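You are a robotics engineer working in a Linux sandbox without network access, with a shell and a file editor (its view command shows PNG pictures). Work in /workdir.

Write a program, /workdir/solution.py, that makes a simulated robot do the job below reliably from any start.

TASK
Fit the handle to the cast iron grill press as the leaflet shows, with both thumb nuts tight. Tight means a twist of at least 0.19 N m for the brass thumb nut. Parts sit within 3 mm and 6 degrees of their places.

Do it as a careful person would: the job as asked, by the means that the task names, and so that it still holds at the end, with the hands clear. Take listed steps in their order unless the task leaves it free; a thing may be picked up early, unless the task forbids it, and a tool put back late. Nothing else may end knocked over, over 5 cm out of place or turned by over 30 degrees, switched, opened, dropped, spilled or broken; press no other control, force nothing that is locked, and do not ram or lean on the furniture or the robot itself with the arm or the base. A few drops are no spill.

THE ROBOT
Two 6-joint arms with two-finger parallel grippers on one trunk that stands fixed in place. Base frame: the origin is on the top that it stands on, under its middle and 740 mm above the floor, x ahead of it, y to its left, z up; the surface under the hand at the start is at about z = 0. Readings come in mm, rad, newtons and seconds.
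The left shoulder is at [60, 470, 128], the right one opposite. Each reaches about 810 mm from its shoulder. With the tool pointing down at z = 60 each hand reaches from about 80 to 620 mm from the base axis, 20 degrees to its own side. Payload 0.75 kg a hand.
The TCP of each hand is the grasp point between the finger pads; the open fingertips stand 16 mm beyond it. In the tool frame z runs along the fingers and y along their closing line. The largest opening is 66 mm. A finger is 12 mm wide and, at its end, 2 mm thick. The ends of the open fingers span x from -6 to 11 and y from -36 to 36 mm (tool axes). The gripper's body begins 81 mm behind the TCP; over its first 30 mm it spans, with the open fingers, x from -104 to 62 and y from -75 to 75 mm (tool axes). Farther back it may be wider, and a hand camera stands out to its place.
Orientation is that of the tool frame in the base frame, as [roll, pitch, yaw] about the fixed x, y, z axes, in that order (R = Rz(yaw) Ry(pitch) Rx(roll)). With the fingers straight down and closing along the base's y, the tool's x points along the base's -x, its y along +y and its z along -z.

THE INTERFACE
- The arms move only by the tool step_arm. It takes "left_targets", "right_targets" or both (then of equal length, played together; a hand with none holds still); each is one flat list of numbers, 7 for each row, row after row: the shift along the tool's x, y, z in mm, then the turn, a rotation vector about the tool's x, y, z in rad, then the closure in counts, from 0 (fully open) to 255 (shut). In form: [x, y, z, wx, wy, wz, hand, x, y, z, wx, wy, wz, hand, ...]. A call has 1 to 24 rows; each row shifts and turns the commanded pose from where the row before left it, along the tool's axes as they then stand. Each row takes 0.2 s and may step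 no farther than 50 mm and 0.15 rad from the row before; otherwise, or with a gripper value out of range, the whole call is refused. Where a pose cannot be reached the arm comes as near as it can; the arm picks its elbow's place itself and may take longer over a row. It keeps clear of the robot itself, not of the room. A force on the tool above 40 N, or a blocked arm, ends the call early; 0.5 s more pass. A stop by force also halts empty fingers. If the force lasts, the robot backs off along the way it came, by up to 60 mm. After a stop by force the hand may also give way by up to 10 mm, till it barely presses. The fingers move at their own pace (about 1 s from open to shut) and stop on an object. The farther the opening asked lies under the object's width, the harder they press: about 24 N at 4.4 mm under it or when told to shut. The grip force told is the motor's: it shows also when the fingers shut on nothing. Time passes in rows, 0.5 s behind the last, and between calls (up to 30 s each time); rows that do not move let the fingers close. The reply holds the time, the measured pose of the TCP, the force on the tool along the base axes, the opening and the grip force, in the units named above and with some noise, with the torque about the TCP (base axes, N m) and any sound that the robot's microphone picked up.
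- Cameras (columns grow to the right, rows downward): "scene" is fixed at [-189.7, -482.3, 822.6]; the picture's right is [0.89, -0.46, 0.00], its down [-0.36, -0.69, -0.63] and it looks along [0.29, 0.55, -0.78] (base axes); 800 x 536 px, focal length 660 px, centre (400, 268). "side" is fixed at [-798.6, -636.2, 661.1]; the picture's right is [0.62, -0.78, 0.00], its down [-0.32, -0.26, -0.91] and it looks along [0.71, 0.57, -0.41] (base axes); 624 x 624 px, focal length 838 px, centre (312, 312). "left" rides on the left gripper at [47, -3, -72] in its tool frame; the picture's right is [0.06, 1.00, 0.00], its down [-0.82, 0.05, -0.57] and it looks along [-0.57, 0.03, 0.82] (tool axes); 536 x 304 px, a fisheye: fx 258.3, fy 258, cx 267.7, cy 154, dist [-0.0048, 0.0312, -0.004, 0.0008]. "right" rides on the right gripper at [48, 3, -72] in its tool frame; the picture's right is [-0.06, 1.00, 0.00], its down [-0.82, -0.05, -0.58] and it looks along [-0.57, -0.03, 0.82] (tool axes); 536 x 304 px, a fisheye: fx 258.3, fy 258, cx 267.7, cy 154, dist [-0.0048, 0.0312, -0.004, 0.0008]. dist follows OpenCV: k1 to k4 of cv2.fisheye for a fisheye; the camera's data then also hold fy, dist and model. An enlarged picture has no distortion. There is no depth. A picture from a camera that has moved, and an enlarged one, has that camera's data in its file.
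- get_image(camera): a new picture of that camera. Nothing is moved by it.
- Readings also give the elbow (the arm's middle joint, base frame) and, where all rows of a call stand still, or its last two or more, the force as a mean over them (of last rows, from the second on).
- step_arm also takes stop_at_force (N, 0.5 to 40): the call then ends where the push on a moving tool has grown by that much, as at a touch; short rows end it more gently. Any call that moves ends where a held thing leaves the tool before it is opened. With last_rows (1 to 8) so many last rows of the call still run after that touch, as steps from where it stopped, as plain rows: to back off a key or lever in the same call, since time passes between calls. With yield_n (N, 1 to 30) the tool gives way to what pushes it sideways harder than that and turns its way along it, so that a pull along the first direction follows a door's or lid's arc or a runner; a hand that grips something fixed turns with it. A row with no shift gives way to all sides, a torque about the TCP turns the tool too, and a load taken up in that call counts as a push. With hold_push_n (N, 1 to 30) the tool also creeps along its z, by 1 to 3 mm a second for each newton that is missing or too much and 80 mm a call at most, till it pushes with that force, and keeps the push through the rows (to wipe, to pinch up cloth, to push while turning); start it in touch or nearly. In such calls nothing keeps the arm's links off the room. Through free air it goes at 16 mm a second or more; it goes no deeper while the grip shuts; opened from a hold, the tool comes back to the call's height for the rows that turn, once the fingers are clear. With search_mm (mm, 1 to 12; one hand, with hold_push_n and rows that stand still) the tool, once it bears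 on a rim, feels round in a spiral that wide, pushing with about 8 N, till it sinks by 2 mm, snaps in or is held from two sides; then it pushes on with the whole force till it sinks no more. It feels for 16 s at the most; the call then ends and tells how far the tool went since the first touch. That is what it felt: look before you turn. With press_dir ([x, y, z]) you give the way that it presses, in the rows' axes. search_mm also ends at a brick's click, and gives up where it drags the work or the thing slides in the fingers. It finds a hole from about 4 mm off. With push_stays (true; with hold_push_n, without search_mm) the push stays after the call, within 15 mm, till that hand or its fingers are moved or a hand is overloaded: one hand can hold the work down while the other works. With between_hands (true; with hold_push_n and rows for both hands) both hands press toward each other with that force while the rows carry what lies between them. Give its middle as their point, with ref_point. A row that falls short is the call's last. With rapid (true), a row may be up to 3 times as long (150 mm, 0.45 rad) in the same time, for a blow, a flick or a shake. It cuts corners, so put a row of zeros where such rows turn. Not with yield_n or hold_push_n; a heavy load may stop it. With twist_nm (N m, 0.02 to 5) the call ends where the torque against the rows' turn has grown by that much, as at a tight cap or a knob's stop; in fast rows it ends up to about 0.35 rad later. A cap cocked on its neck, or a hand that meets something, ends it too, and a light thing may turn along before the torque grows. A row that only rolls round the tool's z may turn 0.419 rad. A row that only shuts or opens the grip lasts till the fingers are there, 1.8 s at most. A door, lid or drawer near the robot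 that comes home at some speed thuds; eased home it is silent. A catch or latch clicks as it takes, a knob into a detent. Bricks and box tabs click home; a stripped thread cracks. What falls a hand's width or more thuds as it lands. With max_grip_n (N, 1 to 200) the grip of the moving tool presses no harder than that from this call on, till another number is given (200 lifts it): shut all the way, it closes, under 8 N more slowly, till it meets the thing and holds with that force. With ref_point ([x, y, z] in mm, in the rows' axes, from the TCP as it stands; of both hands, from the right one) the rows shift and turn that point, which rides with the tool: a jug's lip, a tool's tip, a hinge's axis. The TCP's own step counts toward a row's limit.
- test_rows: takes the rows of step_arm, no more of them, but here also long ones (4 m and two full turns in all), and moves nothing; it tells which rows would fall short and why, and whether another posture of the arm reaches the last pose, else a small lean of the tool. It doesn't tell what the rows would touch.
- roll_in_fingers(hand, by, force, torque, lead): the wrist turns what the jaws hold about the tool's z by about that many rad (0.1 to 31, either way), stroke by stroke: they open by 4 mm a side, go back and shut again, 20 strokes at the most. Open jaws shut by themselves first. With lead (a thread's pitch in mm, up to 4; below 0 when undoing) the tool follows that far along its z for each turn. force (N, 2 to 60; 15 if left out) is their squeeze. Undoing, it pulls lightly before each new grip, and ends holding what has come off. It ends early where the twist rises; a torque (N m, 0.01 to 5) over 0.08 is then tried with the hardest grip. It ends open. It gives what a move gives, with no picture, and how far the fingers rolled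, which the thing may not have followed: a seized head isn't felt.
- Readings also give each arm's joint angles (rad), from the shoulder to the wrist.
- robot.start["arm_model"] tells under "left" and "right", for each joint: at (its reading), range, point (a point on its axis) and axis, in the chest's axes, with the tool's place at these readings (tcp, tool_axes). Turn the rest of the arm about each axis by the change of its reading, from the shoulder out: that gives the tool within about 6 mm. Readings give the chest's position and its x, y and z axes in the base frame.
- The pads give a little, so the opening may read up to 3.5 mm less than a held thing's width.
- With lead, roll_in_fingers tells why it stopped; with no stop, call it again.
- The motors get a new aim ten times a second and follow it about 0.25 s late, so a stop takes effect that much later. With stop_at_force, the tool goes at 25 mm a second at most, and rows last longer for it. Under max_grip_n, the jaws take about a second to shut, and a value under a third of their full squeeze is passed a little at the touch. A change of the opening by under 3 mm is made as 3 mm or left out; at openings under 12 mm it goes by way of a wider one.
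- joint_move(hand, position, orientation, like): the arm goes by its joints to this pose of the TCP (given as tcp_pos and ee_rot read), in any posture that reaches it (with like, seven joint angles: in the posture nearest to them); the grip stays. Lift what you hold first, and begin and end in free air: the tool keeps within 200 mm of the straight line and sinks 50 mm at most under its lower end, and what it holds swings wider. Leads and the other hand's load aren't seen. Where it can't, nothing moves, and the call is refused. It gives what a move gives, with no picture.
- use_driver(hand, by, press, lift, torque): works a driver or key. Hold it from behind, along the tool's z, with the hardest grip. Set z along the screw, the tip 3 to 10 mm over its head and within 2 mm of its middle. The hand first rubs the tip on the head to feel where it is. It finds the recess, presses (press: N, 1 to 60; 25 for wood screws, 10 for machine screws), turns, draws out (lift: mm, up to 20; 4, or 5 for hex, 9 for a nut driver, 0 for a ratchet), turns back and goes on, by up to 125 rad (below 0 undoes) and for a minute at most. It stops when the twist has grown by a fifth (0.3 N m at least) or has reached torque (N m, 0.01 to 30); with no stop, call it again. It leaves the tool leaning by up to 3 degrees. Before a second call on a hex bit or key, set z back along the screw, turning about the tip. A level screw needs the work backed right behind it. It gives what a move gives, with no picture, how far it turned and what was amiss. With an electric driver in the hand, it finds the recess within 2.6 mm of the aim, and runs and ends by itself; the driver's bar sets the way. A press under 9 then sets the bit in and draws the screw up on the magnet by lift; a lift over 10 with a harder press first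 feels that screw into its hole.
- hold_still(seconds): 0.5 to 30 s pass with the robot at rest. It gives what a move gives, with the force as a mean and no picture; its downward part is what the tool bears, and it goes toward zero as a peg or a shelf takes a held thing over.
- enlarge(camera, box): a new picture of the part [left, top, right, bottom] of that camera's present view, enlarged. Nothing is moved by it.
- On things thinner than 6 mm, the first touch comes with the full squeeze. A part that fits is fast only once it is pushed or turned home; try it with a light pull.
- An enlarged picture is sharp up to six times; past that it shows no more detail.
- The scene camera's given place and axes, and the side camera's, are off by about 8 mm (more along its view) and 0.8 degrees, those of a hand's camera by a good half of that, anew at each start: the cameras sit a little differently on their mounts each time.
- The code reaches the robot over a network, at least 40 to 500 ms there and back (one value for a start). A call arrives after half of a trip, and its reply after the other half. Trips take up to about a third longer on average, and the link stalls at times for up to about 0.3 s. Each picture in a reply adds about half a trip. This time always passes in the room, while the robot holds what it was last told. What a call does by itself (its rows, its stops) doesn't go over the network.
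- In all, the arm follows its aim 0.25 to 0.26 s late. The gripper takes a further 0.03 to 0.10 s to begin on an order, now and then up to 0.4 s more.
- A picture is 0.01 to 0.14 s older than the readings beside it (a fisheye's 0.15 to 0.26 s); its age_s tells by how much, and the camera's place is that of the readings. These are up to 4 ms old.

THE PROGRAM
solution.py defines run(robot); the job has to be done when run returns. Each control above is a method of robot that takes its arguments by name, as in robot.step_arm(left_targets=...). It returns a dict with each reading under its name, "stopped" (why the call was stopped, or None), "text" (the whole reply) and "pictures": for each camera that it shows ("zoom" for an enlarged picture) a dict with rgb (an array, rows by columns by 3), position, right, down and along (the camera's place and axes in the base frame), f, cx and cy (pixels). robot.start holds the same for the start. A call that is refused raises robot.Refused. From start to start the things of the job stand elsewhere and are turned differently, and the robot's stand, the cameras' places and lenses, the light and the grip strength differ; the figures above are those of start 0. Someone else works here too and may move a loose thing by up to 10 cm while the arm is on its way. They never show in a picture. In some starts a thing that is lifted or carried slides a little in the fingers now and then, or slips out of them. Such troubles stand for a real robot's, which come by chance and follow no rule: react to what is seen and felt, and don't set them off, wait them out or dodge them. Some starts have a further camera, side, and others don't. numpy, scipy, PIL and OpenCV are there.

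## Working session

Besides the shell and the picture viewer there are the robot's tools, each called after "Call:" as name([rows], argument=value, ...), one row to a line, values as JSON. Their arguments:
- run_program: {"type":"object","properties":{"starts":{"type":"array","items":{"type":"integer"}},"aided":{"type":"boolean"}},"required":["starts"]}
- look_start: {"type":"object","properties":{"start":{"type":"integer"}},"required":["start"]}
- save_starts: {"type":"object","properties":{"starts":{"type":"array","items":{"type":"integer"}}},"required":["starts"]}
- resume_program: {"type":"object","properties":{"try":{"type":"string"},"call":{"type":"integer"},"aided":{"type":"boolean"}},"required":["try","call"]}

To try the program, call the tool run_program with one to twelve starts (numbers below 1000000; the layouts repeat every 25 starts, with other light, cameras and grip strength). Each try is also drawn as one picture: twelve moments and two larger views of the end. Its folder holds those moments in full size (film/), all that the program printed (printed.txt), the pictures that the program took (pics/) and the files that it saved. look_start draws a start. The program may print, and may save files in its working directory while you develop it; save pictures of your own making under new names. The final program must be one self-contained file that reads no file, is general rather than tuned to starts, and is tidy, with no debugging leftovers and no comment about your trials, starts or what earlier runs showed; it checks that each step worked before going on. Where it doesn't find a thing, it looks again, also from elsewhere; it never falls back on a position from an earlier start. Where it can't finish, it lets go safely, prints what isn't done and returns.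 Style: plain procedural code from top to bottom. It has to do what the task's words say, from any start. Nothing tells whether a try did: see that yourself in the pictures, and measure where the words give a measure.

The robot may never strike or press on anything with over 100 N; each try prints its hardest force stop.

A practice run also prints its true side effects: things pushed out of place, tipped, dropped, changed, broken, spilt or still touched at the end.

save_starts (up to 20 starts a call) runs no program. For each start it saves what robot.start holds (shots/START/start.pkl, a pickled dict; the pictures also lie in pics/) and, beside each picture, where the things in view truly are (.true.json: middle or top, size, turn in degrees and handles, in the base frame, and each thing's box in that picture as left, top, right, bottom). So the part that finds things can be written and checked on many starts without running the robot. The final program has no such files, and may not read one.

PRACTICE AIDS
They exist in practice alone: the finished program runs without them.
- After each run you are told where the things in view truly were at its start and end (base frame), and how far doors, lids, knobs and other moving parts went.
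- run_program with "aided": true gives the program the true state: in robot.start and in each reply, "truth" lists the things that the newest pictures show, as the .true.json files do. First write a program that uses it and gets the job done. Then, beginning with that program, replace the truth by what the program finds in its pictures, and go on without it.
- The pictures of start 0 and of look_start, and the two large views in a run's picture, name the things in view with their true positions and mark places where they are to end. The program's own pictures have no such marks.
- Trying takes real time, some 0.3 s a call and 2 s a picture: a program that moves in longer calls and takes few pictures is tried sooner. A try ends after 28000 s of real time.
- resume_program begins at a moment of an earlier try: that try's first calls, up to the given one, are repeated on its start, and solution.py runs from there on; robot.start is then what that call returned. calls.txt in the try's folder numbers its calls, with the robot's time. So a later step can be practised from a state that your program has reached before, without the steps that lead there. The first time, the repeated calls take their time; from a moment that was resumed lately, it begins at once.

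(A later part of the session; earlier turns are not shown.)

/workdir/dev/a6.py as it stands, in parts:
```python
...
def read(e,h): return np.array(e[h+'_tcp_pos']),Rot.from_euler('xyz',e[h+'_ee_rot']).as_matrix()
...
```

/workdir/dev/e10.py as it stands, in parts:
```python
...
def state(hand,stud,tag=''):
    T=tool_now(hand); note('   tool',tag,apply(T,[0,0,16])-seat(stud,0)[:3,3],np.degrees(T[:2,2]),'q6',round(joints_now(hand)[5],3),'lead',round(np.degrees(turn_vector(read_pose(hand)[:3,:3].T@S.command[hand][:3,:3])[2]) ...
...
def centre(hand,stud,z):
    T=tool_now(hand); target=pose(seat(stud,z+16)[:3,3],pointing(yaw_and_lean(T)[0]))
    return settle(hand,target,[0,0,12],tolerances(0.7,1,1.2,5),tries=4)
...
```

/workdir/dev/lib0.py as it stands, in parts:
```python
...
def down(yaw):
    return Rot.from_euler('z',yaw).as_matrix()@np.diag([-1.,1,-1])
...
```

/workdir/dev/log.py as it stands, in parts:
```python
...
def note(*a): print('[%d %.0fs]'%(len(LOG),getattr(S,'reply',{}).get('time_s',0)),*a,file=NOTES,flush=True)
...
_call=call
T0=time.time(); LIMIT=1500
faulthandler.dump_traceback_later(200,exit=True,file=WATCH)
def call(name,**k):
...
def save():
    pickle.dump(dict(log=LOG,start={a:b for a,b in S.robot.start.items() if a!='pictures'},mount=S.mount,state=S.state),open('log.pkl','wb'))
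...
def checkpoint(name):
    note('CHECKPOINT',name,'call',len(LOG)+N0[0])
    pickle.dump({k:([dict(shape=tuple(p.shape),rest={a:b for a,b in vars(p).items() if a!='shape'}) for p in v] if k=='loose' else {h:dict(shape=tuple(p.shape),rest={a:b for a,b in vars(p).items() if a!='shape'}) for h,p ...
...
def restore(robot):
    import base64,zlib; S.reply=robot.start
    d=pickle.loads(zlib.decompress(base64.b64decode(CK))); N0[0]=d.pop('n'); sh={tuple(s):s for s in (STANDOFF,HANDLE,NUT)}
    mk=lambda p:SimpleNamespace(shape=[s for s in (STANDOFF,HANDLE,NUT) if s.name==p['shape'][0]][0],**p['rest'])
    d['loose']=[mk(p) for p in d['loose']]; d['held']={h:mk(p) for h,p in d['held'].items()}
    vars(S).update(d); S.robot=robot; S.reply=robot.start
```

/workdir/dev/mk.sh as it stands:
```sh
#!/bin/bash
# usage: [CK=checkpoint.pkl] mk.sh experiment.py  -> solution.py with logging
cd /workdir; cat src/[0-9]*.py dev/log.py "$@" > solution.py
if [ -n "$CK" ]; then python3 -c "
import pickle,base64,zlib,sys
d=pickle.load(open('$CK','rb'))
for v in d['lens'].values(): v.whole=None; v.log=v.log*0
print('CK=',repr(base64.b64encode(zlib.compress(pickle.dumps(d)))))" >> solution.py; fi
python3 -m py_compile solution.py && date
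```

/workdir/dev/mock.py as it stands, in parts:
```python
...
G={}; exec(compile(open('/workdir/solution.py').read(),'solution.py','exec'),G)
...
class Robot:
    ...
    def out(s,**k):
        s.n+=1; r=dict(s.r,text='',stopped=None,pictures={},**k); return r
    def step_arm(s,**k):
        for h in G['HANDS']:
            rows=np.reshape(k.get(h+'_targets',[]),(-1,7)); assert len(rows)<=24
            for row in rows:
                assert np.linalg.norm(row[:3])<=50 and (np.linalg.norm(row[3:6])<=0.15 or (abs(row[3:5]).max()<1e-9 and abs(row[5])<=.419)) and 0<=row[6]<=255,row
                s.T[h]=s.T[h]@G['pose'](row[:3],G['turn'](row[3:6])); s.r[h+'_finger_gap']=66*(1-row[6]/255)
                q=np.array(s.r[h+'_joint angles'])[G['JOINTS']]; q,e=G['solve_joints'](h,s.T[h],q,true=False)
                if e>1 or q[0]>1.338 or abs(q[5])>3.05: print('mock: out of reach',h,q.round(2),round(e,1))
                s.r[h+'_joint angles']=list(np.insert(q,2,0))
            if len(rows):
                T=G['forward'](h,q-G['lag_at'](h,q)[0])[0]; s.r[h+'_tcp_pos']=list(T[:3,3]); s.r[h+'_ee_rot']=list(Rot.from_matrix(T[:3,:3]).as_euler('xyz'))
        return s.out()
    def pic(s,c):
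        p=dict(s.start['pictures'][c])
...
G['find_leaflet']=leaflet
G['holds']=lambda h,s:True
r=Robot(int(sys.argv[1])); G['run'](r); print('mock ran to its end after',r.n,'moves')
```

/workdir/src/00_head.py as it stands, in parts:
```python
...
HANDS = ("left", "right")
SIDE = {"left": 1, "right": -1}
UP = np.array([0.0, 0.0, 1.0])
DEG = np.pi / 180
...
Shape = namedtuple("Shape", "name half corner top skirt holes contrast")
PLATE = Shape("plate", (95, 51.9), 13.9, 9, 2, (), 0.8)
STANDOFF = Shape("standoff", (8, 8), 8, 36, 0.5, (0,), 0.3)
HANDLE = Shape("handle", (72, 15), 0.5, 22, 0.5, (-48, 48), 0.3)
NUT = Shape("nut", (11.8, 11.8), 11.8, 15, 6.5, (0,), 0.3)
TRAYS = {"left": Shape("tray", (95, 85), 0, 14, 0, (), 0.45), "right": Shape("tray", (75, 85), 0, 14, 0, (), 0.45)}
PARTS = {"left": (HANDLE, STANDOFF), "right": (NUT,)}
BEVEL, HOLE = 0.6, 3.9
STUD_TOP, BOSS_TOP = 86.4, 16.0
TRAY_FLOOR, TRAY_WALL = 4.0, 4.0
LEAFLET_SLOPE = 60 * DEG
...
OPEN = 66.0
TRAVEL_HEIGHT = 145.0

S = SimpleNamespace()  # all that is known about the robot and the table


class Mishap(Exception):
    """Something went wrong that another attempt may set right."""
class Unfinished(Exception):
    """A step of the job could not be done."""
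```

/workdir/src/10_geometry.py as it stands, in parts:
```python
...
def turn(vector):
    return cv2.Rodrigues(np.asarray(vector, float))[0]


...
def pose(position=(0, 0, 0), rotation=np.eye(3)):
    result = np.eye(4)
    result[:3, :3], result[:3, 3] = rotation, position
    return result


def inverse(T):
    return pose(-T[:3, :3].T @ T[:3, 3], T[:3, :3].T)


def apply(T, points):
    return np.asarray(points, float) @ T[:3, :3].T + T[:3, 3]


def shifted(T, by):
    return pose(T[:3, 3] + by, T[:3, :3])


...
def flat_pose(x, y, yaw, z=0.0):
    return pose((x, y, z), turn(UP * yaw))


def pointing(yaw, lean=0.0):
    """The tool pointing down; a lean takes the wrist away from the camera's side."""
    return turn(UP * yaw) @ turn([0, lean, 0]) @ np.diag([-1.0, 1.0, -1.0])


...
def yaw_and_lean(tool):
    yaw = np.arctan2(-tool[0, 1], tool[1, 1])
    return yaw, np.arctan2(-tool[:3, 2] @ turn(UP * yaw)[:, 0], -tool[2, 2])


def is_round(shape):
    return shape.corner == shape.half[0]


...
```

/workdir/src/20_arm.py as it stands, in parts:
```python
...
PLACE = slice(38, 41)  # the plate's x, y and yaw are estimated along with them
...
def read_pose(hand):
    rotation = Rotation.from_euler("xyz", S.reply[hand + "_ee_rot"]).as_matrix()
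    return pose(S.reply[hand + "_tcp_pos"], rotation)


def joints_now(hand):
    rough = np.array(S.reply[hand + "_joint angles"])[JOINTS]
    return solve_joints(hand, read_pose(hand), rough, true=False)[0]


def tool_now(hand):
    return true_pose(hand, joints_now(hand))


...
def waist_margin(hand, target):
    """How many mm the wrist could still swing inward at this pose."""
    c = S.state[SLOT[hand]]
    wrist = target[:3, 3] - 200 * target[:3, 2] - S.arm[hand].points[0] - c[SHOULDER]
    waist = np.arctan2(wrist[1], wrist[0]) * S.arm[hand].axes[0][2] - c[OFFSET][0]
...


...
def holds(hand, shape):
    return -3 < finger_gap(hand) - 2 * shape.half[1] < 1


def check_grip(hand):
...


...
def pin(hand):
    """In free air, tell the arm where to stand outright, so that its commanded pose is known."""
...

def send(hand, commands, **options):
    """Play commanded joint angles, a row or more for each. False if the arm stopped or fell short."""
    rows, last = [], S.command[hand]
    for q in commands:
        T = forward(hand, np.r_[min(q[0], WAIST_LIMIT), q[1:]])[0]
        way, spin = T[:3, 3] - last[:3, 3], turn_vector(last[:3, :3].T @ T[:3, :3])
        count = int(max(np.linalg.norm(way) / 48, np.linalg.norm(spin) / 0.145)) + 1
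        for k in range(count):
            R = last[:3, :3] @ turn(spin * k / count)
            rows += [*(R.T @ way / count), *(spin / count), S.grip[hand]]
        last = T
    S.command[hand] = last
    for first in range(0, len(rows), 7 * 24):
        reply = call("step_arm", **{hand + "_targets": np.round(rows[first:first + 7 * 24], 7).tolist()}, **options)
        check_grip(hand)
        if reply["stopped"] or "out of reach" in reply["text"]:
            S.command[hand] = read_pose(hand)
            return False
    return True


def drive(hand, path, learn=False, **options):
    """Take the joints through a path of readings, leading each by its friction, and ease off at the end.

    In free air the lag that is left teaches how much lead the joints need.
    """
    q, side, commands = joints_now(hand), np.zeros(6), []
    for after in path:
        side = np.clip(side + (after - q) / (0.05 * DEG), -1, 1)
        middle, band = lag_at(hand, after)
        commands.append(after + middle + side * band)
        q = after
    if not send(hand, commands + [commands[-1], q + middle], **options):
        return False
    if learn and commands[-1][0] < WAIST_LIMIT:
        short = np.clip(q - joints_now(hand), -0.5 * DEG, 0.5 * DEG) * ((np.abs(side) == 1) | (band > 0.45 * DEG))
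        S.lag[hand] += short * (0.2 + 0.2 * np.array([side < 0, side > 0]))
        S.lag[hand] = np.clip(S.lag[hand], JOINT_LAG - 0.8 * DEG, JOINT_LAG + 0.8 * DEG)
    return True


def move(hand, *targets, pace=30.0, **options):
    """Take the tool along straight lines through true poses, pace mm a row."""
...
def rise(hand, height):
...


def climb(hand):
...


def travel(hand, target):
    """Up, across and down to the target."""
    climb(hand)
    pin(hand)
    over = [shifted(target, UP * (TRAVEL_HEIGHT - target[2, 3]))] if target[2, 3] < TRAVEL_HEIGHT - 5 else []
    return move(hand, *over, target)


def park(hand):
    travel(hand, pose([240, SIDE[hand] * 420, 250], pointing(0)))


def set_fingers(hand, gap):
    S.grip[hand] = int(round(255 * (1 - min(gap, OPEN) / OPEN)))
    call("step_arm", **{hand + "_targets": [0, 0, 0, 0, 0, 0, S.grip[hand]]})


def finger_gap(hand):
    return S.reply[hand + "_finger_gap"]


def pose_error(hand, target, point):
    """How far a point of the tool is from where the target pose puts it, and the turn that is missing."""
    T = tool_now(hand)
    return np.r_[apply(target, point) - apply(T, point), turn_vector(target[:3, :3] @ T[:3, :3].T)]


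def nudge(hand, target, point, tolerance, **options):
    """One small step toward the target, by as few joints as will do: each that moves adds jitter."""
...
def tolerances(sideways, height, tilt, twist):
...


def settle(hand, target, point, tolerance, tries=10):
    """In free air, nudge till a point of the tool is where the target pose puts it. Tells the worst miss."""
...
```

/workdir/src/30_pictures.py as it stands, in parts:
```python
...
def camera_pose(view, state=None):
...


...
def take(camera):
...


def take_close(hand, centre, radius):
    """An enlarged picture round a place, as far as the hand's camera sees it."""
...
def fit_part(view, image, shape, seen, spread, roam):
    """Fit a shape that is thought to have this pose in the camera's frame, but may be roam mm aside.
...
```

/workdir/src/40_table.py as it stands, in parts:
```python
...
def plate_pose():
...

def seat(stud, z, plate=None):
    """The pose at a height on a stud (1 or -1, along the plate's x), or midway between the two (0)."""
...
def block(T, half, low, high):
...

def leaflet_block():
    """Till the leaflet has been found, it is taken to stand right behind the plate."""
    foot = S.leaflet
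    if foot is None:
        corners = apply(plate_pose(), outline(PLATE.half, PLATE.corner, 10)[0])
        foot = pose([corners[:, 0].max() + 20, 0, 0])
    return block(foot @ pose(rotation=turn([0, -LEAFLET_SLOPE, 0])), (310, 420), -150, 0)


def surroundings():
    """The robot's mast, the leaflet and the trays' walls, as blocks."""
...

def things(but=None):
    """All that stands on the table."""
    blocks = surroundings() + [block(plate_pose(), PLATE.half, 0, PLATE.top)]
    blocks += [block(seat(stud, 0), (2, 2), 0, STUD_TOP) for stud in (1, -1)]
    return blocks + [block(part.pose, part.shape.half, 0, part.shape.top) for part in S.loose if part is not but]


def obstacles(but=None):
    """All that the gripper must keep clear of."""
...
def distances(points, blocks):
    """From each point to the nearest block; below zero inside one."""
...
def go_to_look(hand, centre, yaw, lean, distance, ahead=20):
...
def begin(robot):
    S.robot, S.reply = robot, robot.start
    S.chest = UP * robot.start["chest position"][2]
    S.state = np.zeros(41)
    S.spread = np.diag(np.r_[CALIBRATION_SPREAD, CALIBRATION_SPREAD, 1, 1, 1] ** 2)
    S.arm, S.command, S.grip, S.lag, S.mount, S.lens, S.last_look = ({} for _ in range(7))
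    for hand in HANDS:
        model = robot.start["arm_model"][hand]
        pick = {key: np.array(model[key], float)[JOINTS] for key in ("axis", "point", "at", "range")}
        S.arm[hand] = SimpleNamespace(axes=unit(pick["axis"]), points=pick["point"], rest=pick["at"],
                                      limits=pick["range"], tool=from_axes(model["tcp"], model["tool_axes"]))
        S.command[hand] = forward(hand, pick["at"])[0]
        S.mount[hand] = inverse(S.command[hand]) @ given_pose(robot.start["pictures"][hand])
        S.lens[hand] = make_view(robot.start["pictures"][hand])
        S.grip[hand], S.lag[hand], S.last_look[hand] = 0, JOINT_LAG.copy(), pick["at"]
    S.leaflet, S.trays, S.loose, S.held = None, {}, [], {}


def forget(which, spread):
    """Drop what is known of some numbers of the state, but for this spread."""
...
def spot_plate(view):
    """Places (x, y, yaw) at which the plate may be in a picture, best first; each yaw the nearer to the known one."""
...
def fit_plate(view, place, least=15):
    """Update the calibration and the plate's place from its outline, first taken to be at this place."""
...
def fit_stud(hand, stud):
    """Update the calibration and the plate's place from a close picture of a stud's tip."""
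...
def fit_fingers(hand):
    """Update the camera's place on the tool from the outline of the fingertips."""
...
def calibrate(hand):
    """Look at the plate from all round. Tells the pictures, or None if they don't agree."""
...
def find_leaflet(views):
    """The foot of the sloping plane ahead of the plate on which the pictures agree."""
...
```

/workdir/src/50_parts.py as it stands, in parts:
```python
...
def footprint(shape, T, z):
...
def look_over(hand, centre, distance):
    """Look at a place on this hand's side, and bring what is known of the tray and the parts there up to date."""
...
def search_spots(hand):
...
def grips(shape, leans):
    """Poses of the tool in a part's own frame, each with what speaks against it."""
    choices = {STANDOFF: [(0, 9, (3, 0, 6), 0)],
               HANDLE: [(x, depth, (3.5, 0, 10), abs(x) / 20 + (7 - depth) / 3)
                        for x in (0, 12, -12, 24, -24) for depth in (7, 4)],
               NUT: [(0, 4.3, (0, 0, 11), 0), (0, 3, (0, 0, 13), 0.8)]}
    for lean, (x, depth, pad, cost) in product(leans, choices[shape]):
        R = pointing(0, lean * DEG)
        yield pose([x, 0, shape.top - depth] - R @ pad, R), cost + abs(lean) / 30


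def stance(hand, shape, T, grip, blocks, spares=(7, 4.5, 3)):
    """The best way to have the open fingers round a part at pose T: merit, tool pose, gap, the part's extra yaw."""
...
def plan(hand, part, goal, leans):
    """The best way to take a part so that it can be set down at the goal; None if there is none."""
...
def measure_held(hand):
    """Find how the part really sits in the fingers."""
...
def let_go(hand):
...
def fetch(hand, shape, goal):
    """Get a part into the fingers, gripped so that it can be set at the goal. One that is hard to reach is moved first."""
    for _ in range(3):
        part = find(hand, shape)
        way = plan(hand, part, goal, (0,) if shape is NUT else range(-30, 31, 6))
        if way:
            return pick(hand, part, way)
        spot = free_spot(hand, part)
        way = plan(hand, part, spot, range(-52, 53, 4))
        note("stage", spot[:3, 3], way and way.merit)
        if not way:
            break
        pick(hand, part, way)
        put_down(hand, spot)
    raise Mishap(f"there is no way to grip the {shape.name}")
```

View /tmp/a.png

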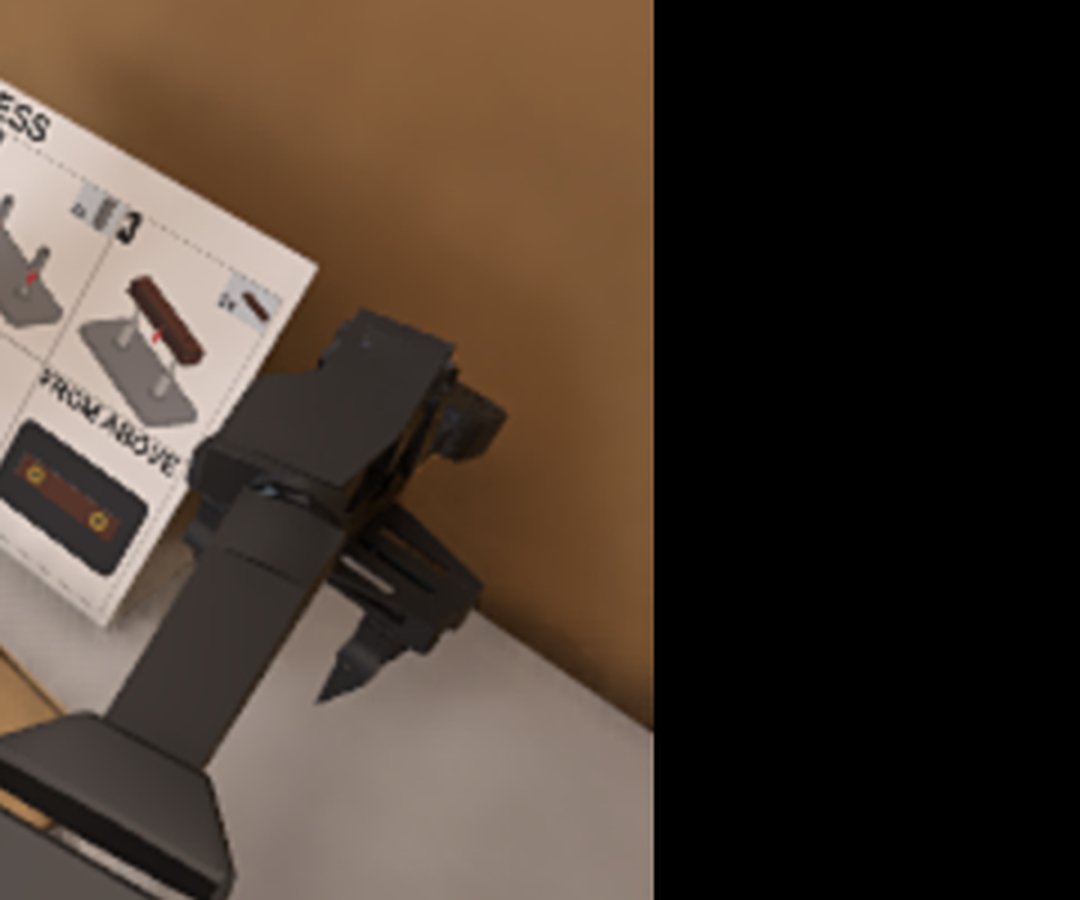

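```bash
cd /workdir && python3 - <<'EOF'
import re
def sub(f,a,b):
    s=open(f).read(); assert s.count(a)==1,(f,a,s.count(a)); open(f,'w').write(s.replace(a,b))
f='src/00_head.py'
sub(f,'TRAYS = {','STUD = Shape("stud", (3, 3), 3, 86.4, 16, (), 0)\nTRAYS = {')
sub(f,'STUD_TOP, BOSS_TOP = 86.4, 16.0\n','STUD_TOP = 86.4\nSTANDOFF_SEAT, HANDLE_SEAT, NUT_SEAT = 16.0, 52.0, 74.0\nNUT_REST = 80.0  # a nut slides down this far before its thread takes\nTIGHT = 0.19  # N m\n')
f='src/20_arm.py'
sub(f,'''def send(hand, commands, **options):
    """Play commanded joint angles, a row or more for each. False if the arm stopped or fell short."""
''','''def play(hand, rows, end, **options):
    """Play rows that lead to this commanded pose. False if the arm stopped or fell short."""
    S.command[hand] = end
    for first in range(0, len(rows), 7 * 24):
        reply = call("step_arm", **{hand + "_targets": np.round(rows[first:first + 7 * 24], 7).tolist()}, **options)
        check_grip(hand)
        if reply["stopped"] or "out of reach" in reply["text"]:
            S.command[hand] = read_pose(hand)
            return False
    return True


def roll(hand, by, pace=0.41, **options):
    """Turn the wrist alone, clockwise as seen from above, pace rad a row."""
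    count = int(abs(by) / pace) + 1
    return play(hand, [0, 0, 0, 0, 0, by / count, S.grip[hand]] * count, S.command[hand] @ flat_pose(0, 0, by), **options)


def send(hand, commands, **options):
    """Play commanded joint angles, a row or more for each."""
''')
s=open(f).read(); a=s.index('    S.command[hand] = last\n'); b=s.index('def drive('); s=s[:a]+'    return play(hand, rows, last, **options)\n\n\n'+s[b:]
a=s.index('def travel('); b=s.index('def set_fingers(')
s=s[:a]+'''def park(hand):
    climb(hand)
    pin(hand)
    move(hand, pose([240, SIDE[hand] * 420, 250], pointing(0)))
    S.working = None


def travel(hand, target):
    """Up, across and down to the target, once the other hand is out of the way."""
    if S.working not in (hand, None):
        park(S.working)
    S.working = hand
    climb(hand)
    pin(hand)
    over = [shifted(target, UP * (TRAVEL_HEIGHT - target[2, 3]))] if target[2, 3] < TRAVEL_HEIGHT - 5 else []
    return move(hand, *over, target)


'''+s[b:]; open(f,'w').write(s)
f='src/40_table.py'
sub(f,'S.leaflet, S.trays, S.loose, S.held = None, {}, [], {}','S.working, S.leaflet, S.trays, S.loose, S.held = None, None, {}, [], {}')
sub(f,'''def leaflet_block():''','''def leaflet_block(nearer=0):''')
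sub(f,'''    return block(foot @ pose(rotation=turn([0, -LEAFLET_SLOPE, 0])), (310, 420), -150, 0)''','''    return block(foot @ pose([-nearer, 0, 0], turn([0, -LEAFLET_SLOPE, 0])), (310, 420), -150, 0)''')
f='src/50_parts.py'
sub(f,'NUT: [(0, 4.3, (0, 0, 11), 0), (0, 3, (0, 0, 13), 0.8)]}','NUT: [(0, 4.3, (2.5, 0, 11), 0), (0, 3, (3, 0, 13), 0.8)],\n               STUD: [(0, 44, (3, 0, 8), 0)]}')
sub(f,'way = plan(hand, part, goal, (0,) if shape is NUT else range(-30, 31, 6))','way = plan(hand, part, goal, range(-30, 31, 6))')
EOF
cat > src/60_plate.py <<'EOF'
# ---------------------------------------------------------------- the plate

def find_plate(hand):
    """Look for the plate from farther off, wherever it now is."""
    for yaw, distance in ((10, 300), (-50, 330), (60, 380)):
        forget(PLACE, (100, 100, 1))
        go_to_look(hand, plate_pose()[:3, 3], SIDE[hand] * yaw * DEG, 20 * DEG, distance)
        view = take(hand)
        if any(fit_plate(view, place, 40) for place in spot_plate(view)):
            return
    raise Unfinished("the plate was not found again")


def look_at_stud(hand, stud, tool):
    """Measure the plate from just above a stud, with the tool turned as it is to be."""
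    go_to_look(hand, seat(stud, STUD_TOP)[:3, 3], *yaw_and_lean(tool), 150, ahead=12)
    return fit_plate(take(hand), S.state[PLACE])


def sight(hand, studs, tool):
    """Measure the plate and these studs' tips."""
    forget(PLACE, (2, 2, 0.5 * DEG))
    for stud in studs:
        look_at_stud(hand, stud, tool)
        if not fit_stud(hand, stud):
            find_plate(hand)
            raise Mishap("a stud is not where it was")


def margin_above(hand, T):
    return waist_margin(hand, pose(T[:3, 3], pointing(0)))


def best_hand(T):
    return max(HANDS, key=lambda hand: margin_above(hand, T))


def shortfall(stud):
    """By how many mm a stud stands too near the robot for the nut to be turned and the handle to be set."""
    T = seat(stud, 0)
    return max(6 - margin_above(best_hand(T), T), -10 - margin_above("left", seat(0, 0)))


def plan_pull(stud, origin):
    """How far a stud should and may be pulled ahead, and the plate's place after that."""
    place, blocks = S.state[PLACE], things(plate=False)
    for length in range(int(np.clip(shortfall(stud) + 3, 0, 36)) + 1):
        lever = -stud * HANDLE.holes[1] * np.sin(place[2])
        across = np.array([-np.sin(place[2]), np.cos(place[2])])
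        spin = lever / (HANDLE.holes[1] ** 2 + PLATE_GYRATION ** 2)
        after = place + np.r_[[1, 0] - spin * stud * HANDLE.holes[1] * across, spin]
        room = [distances(footprint(PLATE, flat_pose(*p), 4), blocks).min() for p in (place, after)]
        if (room[1] < min(room[0], 6) or np.hypot(*(after - origin)[:2]) > 46
                or abs(after[2] - origin[2]) > max(16 * DEG, abs(place[2] - origin[2]))):
            break
        place = after
    return length, place


def pull(stud, length):
    """Take a stud in the fingers and slide it ahead on the table."""
    hand, blocks = best_hand(seat(stud, 0)), obstacles() + [leaflet_block(nearer=length)]

    def best_stance():
        ways = [(stance(hand, STUD, seat(stud, 0), grip, blocks, (9,)), cost)
                for grip, cost in grips(STUD, range(-30, 31, 6))]
        return max(ways, key=lambda choice: choice[0].merit - choice[1])[0]

    way = best_stance()
    if way.room < 0:
        return
    grip = inverse(seat(stud, 0)) @ way.tool
    sight(hand, (stud,), way.tool)
    tool = seat(stud, 0) @ grip
    note("pull", hand, stud, length, round(way.room, 1), np.degrees(yaw_and_lean(tool)))
    set_fingers(hand, way.gap)
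    move(hand, shifted(tool, UP * 65), pace=10)
    settle(hand, shifted(tool, UP * 65), np.zeros(3), tolerances(1.5, 3, 1.5, 3), tries=3)
    if move(hand, tool, pace=8):
        set_fingers(hand, 0)
        if holds(hand, STUD):
            move(hand, shifted(tool, [length, 0, 0]), pace=2)
        note("  pulled", finger_gap(hand), pose_error(hand, shifted(tool, [length, 0, 0]), np.zeros(3))[:3], S.reply[hand + "_force"])
        set_fingers(hand, way.gap)
    climb(hand)
    find_plate(hand)


def bring_within_reach(origin):
    """Slide the plate ahead, a stud at a time and as little as will do, till the hands can work from above."""
    for _ in range(6):
        length, place, stud = max(((*plan_pull(stud, origin), stud) for stud in (1, -1)), key=lambda plan: plan[0])
        note("reach", [round(shortfall(s)) for s in (1, -1)], S.state[PLACE] - origin, length, stud, place - origin)
        if length < 8:
            return
        pull(stud, length)


EOF
cat > src/70_job.py <<'EOF'
# ---------------------------------------------------------------- setting parts over the studs

def fine(shape):
    return tolerances(0.4, 1.8, 0.7, 3 if is_round(shape) else 0.4)


def has_slid(hand):
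    """Measure the held part anew. Tells by how many mm it has moved in the fingers."""
    before = S.held[hand].pose
    measure_held(hand)
    return np.linalg.norm((S.held[hand].pose - before)[:3, 3])


def enter(hand, stud, yaw, aside):
    """Put the held part's holes on the studs' tips, aiming so far aside. False if it doesn't go down."""
    part = S.held[hand]

    def tool(height):
        return seat(stud, height) @ flat_pose(0, 0, yaw) @ pose([*aside, 0]) @ inverse(part.pose)

    move(hand, tool(STUD_TOP + 6), pace=7)
    for _ in range(3):
        miss = settle(hand, tool(STUD_TOP + 4), part.pose[:3, 3], fine(part.shape))
        note("settled", round(miss, 1), pose_error(hand, tool(STUD_TOP + 4), part.pose[:3, 3]) * [1, 1, 1, 57, 57, 57])
        if has_slid(hand) < 1:
            break
    nudge(hand, tool(NUT_REST), part.pose[:3, 3], fine(part.shape))
    slid = has_slid(hand)
    error = pose_error(hand, tool(NUT_REST), part.pose[:3, 3])
    note("entered", error * [1, 1, 1, 57, 57, 57], round(slid, 1), S.reply[hand + "_force"])
    return error[2] > -3.5 and np.hypot(*error[:2]) < 3


def set_on(hand, stud, z):
    """Bring the held part over its stud or studs, and lower it to this height."""
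    part = S.held[hand]
    way = stance(hand, part.shape, seat(stud, z), inverse(part.pose), obstacles(), (4.5,))
    note("over", round(way.room, 1), round(way.merit, 1), np.degrees(yaw_and_lean(way.tool)) if way.room > -99 else "")
    if way.room < -2:
        raise Mishap(f"the {part.shape.name} can't be brought to its place as it is held")
    sight(hand, (stud,) if stud else (1, -1), way.tool)
    measure_held(hand)

    def tool(height):
        return seat(stud, height) @ flat_pose(0, 0, way.yaw) @ inverse(part.pose)

    move(hand, tool(STUD_TOP + 20), pace=10)
    for aside in ((0, 0), (1.5, 0), (-1.5, 0), (0, 1.5), (0, -1.5)):
        if enter(hand, stud, way.yaw, aside):
            move(hand, tool(z), pace=4)
            note("lowered", pose_error(hand, tool(z), part.pose[:3, 3]) * [1, 1, 1, 57, 57, 57], S.reply[hand + "_force"])
            if pose_error(hand, tool(z), part.pose[:3, 3])[2] > -5:
                return
        rise(hand, STUD_TOP + 6 - (tool_now(hand) @ part.pose)[2, 3])
    raise Mishap(f"the {part.shape.name} did not go down over the stud")


def seen_on(hand, shape, stud, z, spread=3):
    """The pose of a part that should sit at about this height on its stud or studs; None if it isn't seen there."""
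    T = seat(stud, z)
    view = take_close(hand, apply(T, UP * shape.top), 1.2 * shape.half[0] + 20)
    fit = fit_part(view, view.log, shape, inverse(camera_pose(view)) @ T, (2, 2, spread, 0.01, 0.01, 0.5), 5)
    note("   on", shape.name, fit.x[:3] + UP * z, round(fit.share, 2), fit.count)
    return T @ fit.change if fit.share > 0.5 and fit.count > 25 and np.abs(fit.x[:3]).max() < 5 else None


def mount(hand, shape, stud, z):
    """Set a part over a stud, or over both, to rest at this height."""
    if hand not in S.held:
        fetch(hand, shape, seat(stud, z))
    set_on(hand, stud, z)
    let_go(hand)
    rise(hand, 45)
    if seen_on(hand, shape, stud, z) is None:
        note("NOT SEEN IN PLACE")


# ---------------------------------------------------------------- the nuts

def nut_grip(hand, centre, yaw):
    """The tool's pose round a nut with this middle, from straight above or as nearly so as the arm can."""
    for tilt in np.arange(0, 9, 0.5) * DEG:
        R = turn([0, tilt, 0]) @ pointing(yaw)
        tool = pose(np.r_[centre[:2], max(centre[2] + 7, NUT_SEAT + 8)] - R @ NUT_PADS, R)
        if waist_margin(hand, tool) > 1.5:
            break
    return tool


def take_nut(hand, stud, z, spread):
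    """Measure a nut between the open fingers, and shut them round its axis. Tells its height."""
    T = seen_on(hand, NUT, stud, z, spread)
    if T is None:
        raise Mishap("a nut is not where it was")
    S.state[PLACE][:2] += 0.5 * (T - seat(stud, 0))[:2, 3]
    tool = nut_grip(hand, T[:3, 3], yaw_and_lean(tool_now(hand))[0])
    miss = settle(hand, tool, NUT_PADS, tolerances(0.7, 1.2, 1.2, 10), tries=4)
    set_fingers(hand, 0)
    note("  took", round(miss, 1), pose_error(hand, tool, NUT_PADS) * [1, 1, 1, 57, 57, 57], finger_gap(hand))
    if not holds(hand, NUT):
        raise Mishap("the fingers did not shut on a nut as they should")
    return T[2, 3]


def release_nut(hand, wrist):
    """Open the fingers and turn the wrist back to this angle."""
    set_fingers(hand, NUT_GAP)
    if S.stopped:
        pin(hand)
    roll(hand, wrist - joints_now(hand)[5])


def twisted(hand, by, pace, torque):
    """Turn the held nut on. True if the twist rose by this torque."""
    roll(hand, by, pace, twist_nm=torque)
    S.stopped = bool(S.reply["stopped"])
    return "torque grew" in S.reply["text"]


def screw_down(stud):
    """Run a nut down its stud, stroke by stroke, and tighten it."""
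    hand, z = best_hand(seat(stud, 0)), S.nut_height.get(stud, NUT_REST)
    tool = nut_grip(hand, seat(stud, z)[:3, 3], 0)
    forget(PLACE, (2, 2, 0.5 * DEG))
    if not look_at_stud(hand, stud, tool):
        find_plate(hand)
        look_at_stud(hand, stud, tool)
    set_fingers(hand, NUT_GAP)
    T = seen_on(hand, NUT, stud, z)
    if T is None:
        raise Mishap("a nut is not on its stud")
    tool = nut_grip(hand, T[:3, 3], 0)
    note("screw", hand, stud, np.degrees(yaw_and_lean(tool)))
    move(hand, shifted(tool, UP * 25), pace=10)
    settle(hand, shifted(tool, UP * 25), NUT_PADS, tolerances(1.2, 3, 1.5, 5), tries=4)
    move(hand, tool, pace=6)
    square = joints_now(hand)[5]
    roll(hand, -STROKE / 2 - square)
    for _ in range(16):
        z = S.nut_height[stud] = take_nut(hand, stud, z, 1.5)
        if twisted(hand, STROKE, 0.41 if z > NUT_SEAT + 1.5 else 0.24, 0.14):
            break
        release_nut(hand, -STROKE / 2)
        z = max(z - STROKE / (2 * np.pi), NUT_SEAT)
    if z > NUT_SEAT + 2:
        raise Mishap("a nut does not run down its stud")
    for torque in (1.6 * TIGHT, 1.35 * TIGHT, 1.15 * TIGHT, 1.15 * TIGHT):
        release_nut(hand, square - 0.5)
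        take_nut(hand, stud, NUT_SEAT, 0.3)
        if twisted(hand, 1.15, 0.05, torque):
            note("TIGHT", torque)
            set_fingers(hand, NUT_GAP)
            return climb(hand)
    raise Mishap("a nut did not take the twist asked for")


# ---------------------------------------------------------------- the job

def persist(step, *arguments):
    for _ in range(6):
        try:
            return step(*arguments)
        except Mishap as mishap:
            trouble = mishap
            note("MISHAP", mishap)
            if S.working and S.working not in S.held:
                set_fingers(S.working, max(finger_gap(S.working), NUT_GAP))
    raise Unfinished(trouble)


def prepare():
    for hand in HANDS:
        park(hand)
    S.state[PLACE] = spot_plate(take("scene"))[0]
    forget(PLACE, (20, 20, 0.1))
    for hand in HANDS[::-1]:
        views = calibrate(hand)
        S.leaflet = find_leaflet(views)
        fit_fingers(hand)
        for spot in search_spots(hand)[:3]:
            look_over(hand, spot, 330)
EOF
python3 - <<'EOF'
def sub(f,a,b):
    s=open(f).read(); assert s.count(a)==1,(f,a,s.count(a)); open(f,'w').write(s.replace(a,b))
f='/workdir/src/40_table.py'
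sub(f,'''def things(but=None):
    """All that stands on the table."""
    blocks = surroundings() + [block(plate_pose(), PLATE.half, 0, PLATE.top)]
    blocks += [block(seat(stud, 0), (2, 2), 0, STUD_TOP) for stud in (1, -1)]
    return blocks + [block(part.pose, part.shape.half, 0, part.shape.top) for part in S.loose if part is not but]
''','''def things(but=None, plate=True):
    """All that stands on the table."""
    blocks = [block(part.pose, part.shape.half, 0, part.shape.top) for part in S.loose if part is not but]
    if plate:
        blocks += [block(plate_pose(), PLATE.half, 0, PLATE.top)]
        blocks += [block(seat(stud, 0), (2, 2), 0, STUD_TOP) for stud in (1, -1)]
    return blocks + surroundings()
''')
sub(f,'S.working, S.leaflet, S.trays, S.loose, S.held = None, None, {}, [], {}','S.working, S.leaflet, S.trays, S.loose, S.held = None, None, {}, [], {}\n    S.nut_height, S.stopped = {}, False')
f='/workdir/src/00_head.py'
sub(f,'TRAVEL_HEIGHT = 145.0\n','TRAVEL_HEIGHT = 145.0\nNUT_PADS, NUT_GAP = np.array([0, 0, 11.5]), 33.0  # where in the tool a nut is turned, and the gap between strokes\nSTROKE = 5.6\n')
sub(f,'TRAY_FLOOR,','PLATE_GYRATION = 75.0  # how far from its middle the plate seems to rub on the table\nTRAY_FLOOR,')
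EOF
cat > dev/e12.py <<'EOF'
STEPS=[('reach',lambda:persist(bring_within_reach,S.origin)),
 ('s1',lambda:persist(mount,'left',STANDOFF,1,STANDOFF_SEAT)),('s2',lambda:persist(mount,'left',STANDOFF,-1,STANDOFF_SEAT)),('h',lambda:persist(mount,'left',HANDLE,0,HANDLE_SEAT)),
 ('n1',lambda:persist(mount,'right',NUT,1,NUT_REST)),('n2',lambda:persist(mount,'right',NUT,-1,NUT_REST)),
 ('t1',lambda:persist(screw_down,1)),('t2',lambda:persist(screw_down,-1))]
def run(robot):
    import traceback
    try:
        if 'arm_model' in robot.start and robot.start['time_s']<1:
            begin(robot); prepare(); S.origin=S.state[PLACE].copy(); S.next=0; checkpoint('prep')
        else: restore(robot)
        for name,step in STEPS[S.next:]:
            step(); S.next+=1; checkpoint(name)
        park(S.working); print('done')
    except Exception: note(traceback.format_exc()); print(traceback.format_exc()[-200:])
    save()
EOF
sed -i 's/LIMIT=1500/LIMIT=4000/' dev/log.py
python3 - <<'EOF'
f='/workdir/dev/mock.py'; s=open(f).read()
s=s.replace("        return s.out()\n    def pic","        r=s.out()\n        if 'twist_nm' in k and (k['twist_nm']>.2 or len(rows)>20): r.update(text='the torque grew',stopped='x')\n        return r\n    def pic")
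s=s.replace("G['holds']=lambda h,s:True","""G['holds']=lambda h,s:True
_pp=G['plan_pull']; _pull=G['pull']
def pull(stud,length):
    p=_pp(stud,G['S'].origin)[1]; _pull(stud,length); G['S'].state[38:]=p
G['pull']=pull""")
open(f,'w').write(s)
EOF
dev/mk.sh dev/e12.py; time timeout 300 python3 dev/mock.py 4; grep -v "plate\|stud \|held\|fingers" /tmp/mock/notes.txt | cut -c1-160 | head -80
```

```text
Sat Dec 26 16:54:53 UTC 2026
mock: out of reach left [1.32 0.28 1.6  0.04 1.24 3.18] 0.0
mock: out of reach left [1.32 0.28 1.6  0.04 1.24 3.55] 0.0
mock: out of reach left [1.32 0.28 1.6  0.04 1.24 3.93] 0.0
mock: out of reach left [1.32 0.28 1.6  0.04 1.24 4.3 ] 0.0
mock: out of reach left [1.32 0.28 1.6  0.04 1.24 4.67] 0.0
mock: out of reach left [1.32 0.28 1.6  0.04 1.24 5.05] 0.0
mock: out of reach left [1.32 0.28 1.6  0.04 1.24 5.42] 0.0
mock: out of reach left [1.32 0.28 1.6  0.04 1.24 5.42] 0.0
mock: out of reach left [1.32 0.28 1.6  0.04 1.24 5.02] 0.0
mock: out of reach left [1.32 0.28 1.6  0.04 1.24 4.62] 0.0
mock: out of reach left [1.32 0.28 1.6  0.04 1.24 4.22] 0.0
mock: out of reach left [1.32 0.28 1.6  0.04 1.24 3.82] 0.0
mock: out of reach left [1.32 0.28 1.6  0.04 1.24 3.42] 0.0
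mock: out of reach left [ 1.32  0.28  1.6   0.04  1.24 -3.16] 0.0
mock: out of reach left [ 1.32  0.28  1.6   0.04  1.24 -3.16] 0.0
mock: out of reach left [ 1.32  0.28  1.6   0.04  1.24 -3.51] 0.0
mock: out of reach left [ 1.32  0.29  1.6   0.04  1.24 -3.53] 0.0
mock: out of reach left [ 1.32  0.29  1.6   0.04  1.24 -3.53] 0.0
mock: out of reach left [ 1.32  0.28  1.6   0.04  1.24 -3.52] 0.0
mock: out of reach left [ 1.32  0.28  1.6   0.04  1.24 -3.52] 0.0
mock: out of reach left [ 1.32  0.28  1.6   0.04  1.24 -3.92] 0.0
mock: out of reach left [ 1.32  0.28  1.6   0.04  1.24 -4.32] 0.0
mock: out of reach left [ 1.32  0.28  1.6   0.04  1.24 -4.72] 0.0
mock: out of reach left [ 1.32  0.28  1.6   0.04  1.24 -5.12] 0.0
mock: out of reach left [ 1.32  0.28  1.6   0.04  1.24 -5.52] 0.0
mock: out of reach left [ 1.32  0.28  1.6   0.04  1.24 -5.92] 0.0
mock: out of reach left [ 1.32  0.28  1.6   0.04  1.24 -6.32] 0.0
mock: out of reach left [ 1.32  0.28  1.6   0.04  1.24 -6.72] 0.0
mock: out of reach left [ 1.32  0.28  1.6   0.04  1.24 -7.12] 0.0
mock: out of reach left [ 1.32  0.28  1.6   0.04  1.24 -7.52] 0.0
mock: out of reach left [ 1.32  0.28  1.6   0.04  1.24 -7.92] 0.0
mock: out of reach left [ 1.32  0.28  1.6   0.04  1.24 -8.32] 0.0
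mock: out of reach left [ 1.32  0.28  1.6   0.04  1.24 -8.72] 0.0
mock: out of reach left [ 1.32  0.28  1.6   0.04  1.24 -9.12] 0.0
mock: out of reach left [ 1.32  0.28  1.6   0.04  1.24 -9.12] 0.0
mock: out of reach left [ 1.32  0.28  1.6   0.04  1.24 -9.52] 0.0
mock: out of reach left [ 1.32  0.28  1.6   0.04  1.24 -9.91] 0.0
mock: out of reach left [  1.32   0.28   1.6    0.04   1.24 -10.31] 0.0
mock: out of reach left [  1.32   0.28   1.6    0.04   1.24 -10.7 ] 0.0
mock: out of reach left [  1.32   0.28   1.6    0.04   1.24 -11.1 ] 0.0
mock: out of reach left [  1.32   0.28   1.6    0.04   1.24 -11.49] 0.0
mock: out of reach left [  1.32   0.28   1.6    0.04   1.24 -11.89] 0.0
mock: out of reach left [  1.32   0.28   1.6    0.04   1.24 -12.28] 0.0
mock: out of reach left [  1.32   0.28   1.6    0.04   1.24 -12.68] 0.0
mock: out of reach left [  1.32   0.28   1.6    0.04   1.24 -13.07] 0.0
mock: out of reach left [  1.32   0.28   1.6    0.04   1.24 -13.47] 0.0
mock: out of reach left [  1.32   0.28   1.6    0.04   1.24 -13.86] 0.0
mock: out of reach left [  1.32   0.28   1.6    0.04   1.24 -14.26] 0.0
mock: out of reach left [  1.32   0.28   1.6    0.04   1.24 -14.65] 0.0
mock: out of reach left [  1.32   0.28   1.6    0.04   1.24 -15.05] 0.0
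mock: out of reach left [  1.32   0.28   1.6    0.04   1.24 -15.44] 0.0
mock: out of reach left [  1.32   0.28   1.6    0.04   1.24 -15.44] 0.0
mock: out of reach left [  1.32   0.28   1.6    0.04   1.24 -15.84] 0.0
mock: out of reach left [  1.32   0.28   1.6    0.04   1.24 -16.24] 0.0
mock: out of reach left [  1.32   0.28   1.6    0.04   1.24 -16.64] 0.0
mock: out of reach left [  1.32   0.28   1.6    0.04   1.24 -17.04] 0.0
mock: out of reach left [  1.32   0.28   1.6    0.04   1.24 -17.45] 0.0
mock: out of reach left [  1.32   0.28   1.6    0.04   1.24 -17.85] 0.0
mock: out of reach left [  1.32   0.28   1.6    0.04   1.24 -18.24] 0.0
mock: out of reach left [  1.32   0.28   1.6    0.04   1.24 -18.64] 0.0
mock: out of reach left [  1.32   0.28   1.6    0.04   1.24 -19.04] 0.0
mock: out of reach left [  1.32   0.28   1.6    0.04   1.24 -19.44] 0.0
mock: out of reach left [  1.32   0.28   1.6    0.04   1.24 -19.84] 0.0
mock: out of reach left [  1.32   0.28   1.6    0.04   1.24 -20.24] 0.0
mock: out of reach left [  1.32   0.28   1.6    0.04   1.24 -20.64] 0.0
mock: out of reach left [  1.32   0.28   1.6    0.04   1.24 -21.04] 0.0
mock: out of reach left [  1.32   0.28   1.6    0.04   1.24 -21.04] 0.0
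mock: out of reach left [  1.32   0.28   1.6    0.04   1.24 -21.45] 0.0
mock: out of reach left [  1.32   0.28   1.6    0.04   1.24 -21.86] 0.0
mock: out of reach left [  1.32   0.28   1.6    0.04   1.24 -22.26] 0.0
mock: out of reach left [  1.32   0.28   1.6    0.04   1.24 -22.67] 0.0
mock: out of reach left [  1.32   0.28   1.6    0.04   1.24 -23.07] 0.0
mock: out of reach left [  1.32   0.28   1.6    0.04   1.24 -23.48] 0.0
mock: out of reach left [  1.32   0.28   1.6    0.04   1.24 -23.88] 0.0
mock: out of reach left [  1.32   0.28   1.6    0.04   1.24 -24.29] 0.0
mock: out of reach left [  1.32   0.28   1.6    0.04   1.24 -24.69] 0.0
mock: out of reach left [  1.32   0.28   1.6    0.04   1.24 -25.1 ] 0.0
mock: out of reach left [  1.32   0.28   1.6    0.04   1.24 -25.5 ] 0.0
mock: out of reach left [  1.32   0.28   1.6    0.04   1.24 -25.91] 0.0
mock: out of reach left [  1.32   0.28   1.6    0.04   1.24 -26.31] 0.0
mock: out of reach left [  1.32   0.28   1.6    0.04   1.24 -26.72] 0.0
mock: out of reach left [  1.32   0.28   1.6    0.04   1.24 -27.13] 0.0
mock: out of reach left [  1.32   0.28   1.6    0.04   1.24 -27.53] 0.0
mock: out of reach left [  1.32   0.28   1.6    0.04   1.24 -27.94] 0.0
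mock: out of reach left [  1.32   0.28   1.6    0.04   1.24 -28.34] 0.0
mock: out of reach left [  1.32   0.28   1.6    0.04   1.24 -28.75] 0.0
mock: out of reach left [  1.32   0.28   1.6    0.04   1.24 -29.15] 0.0
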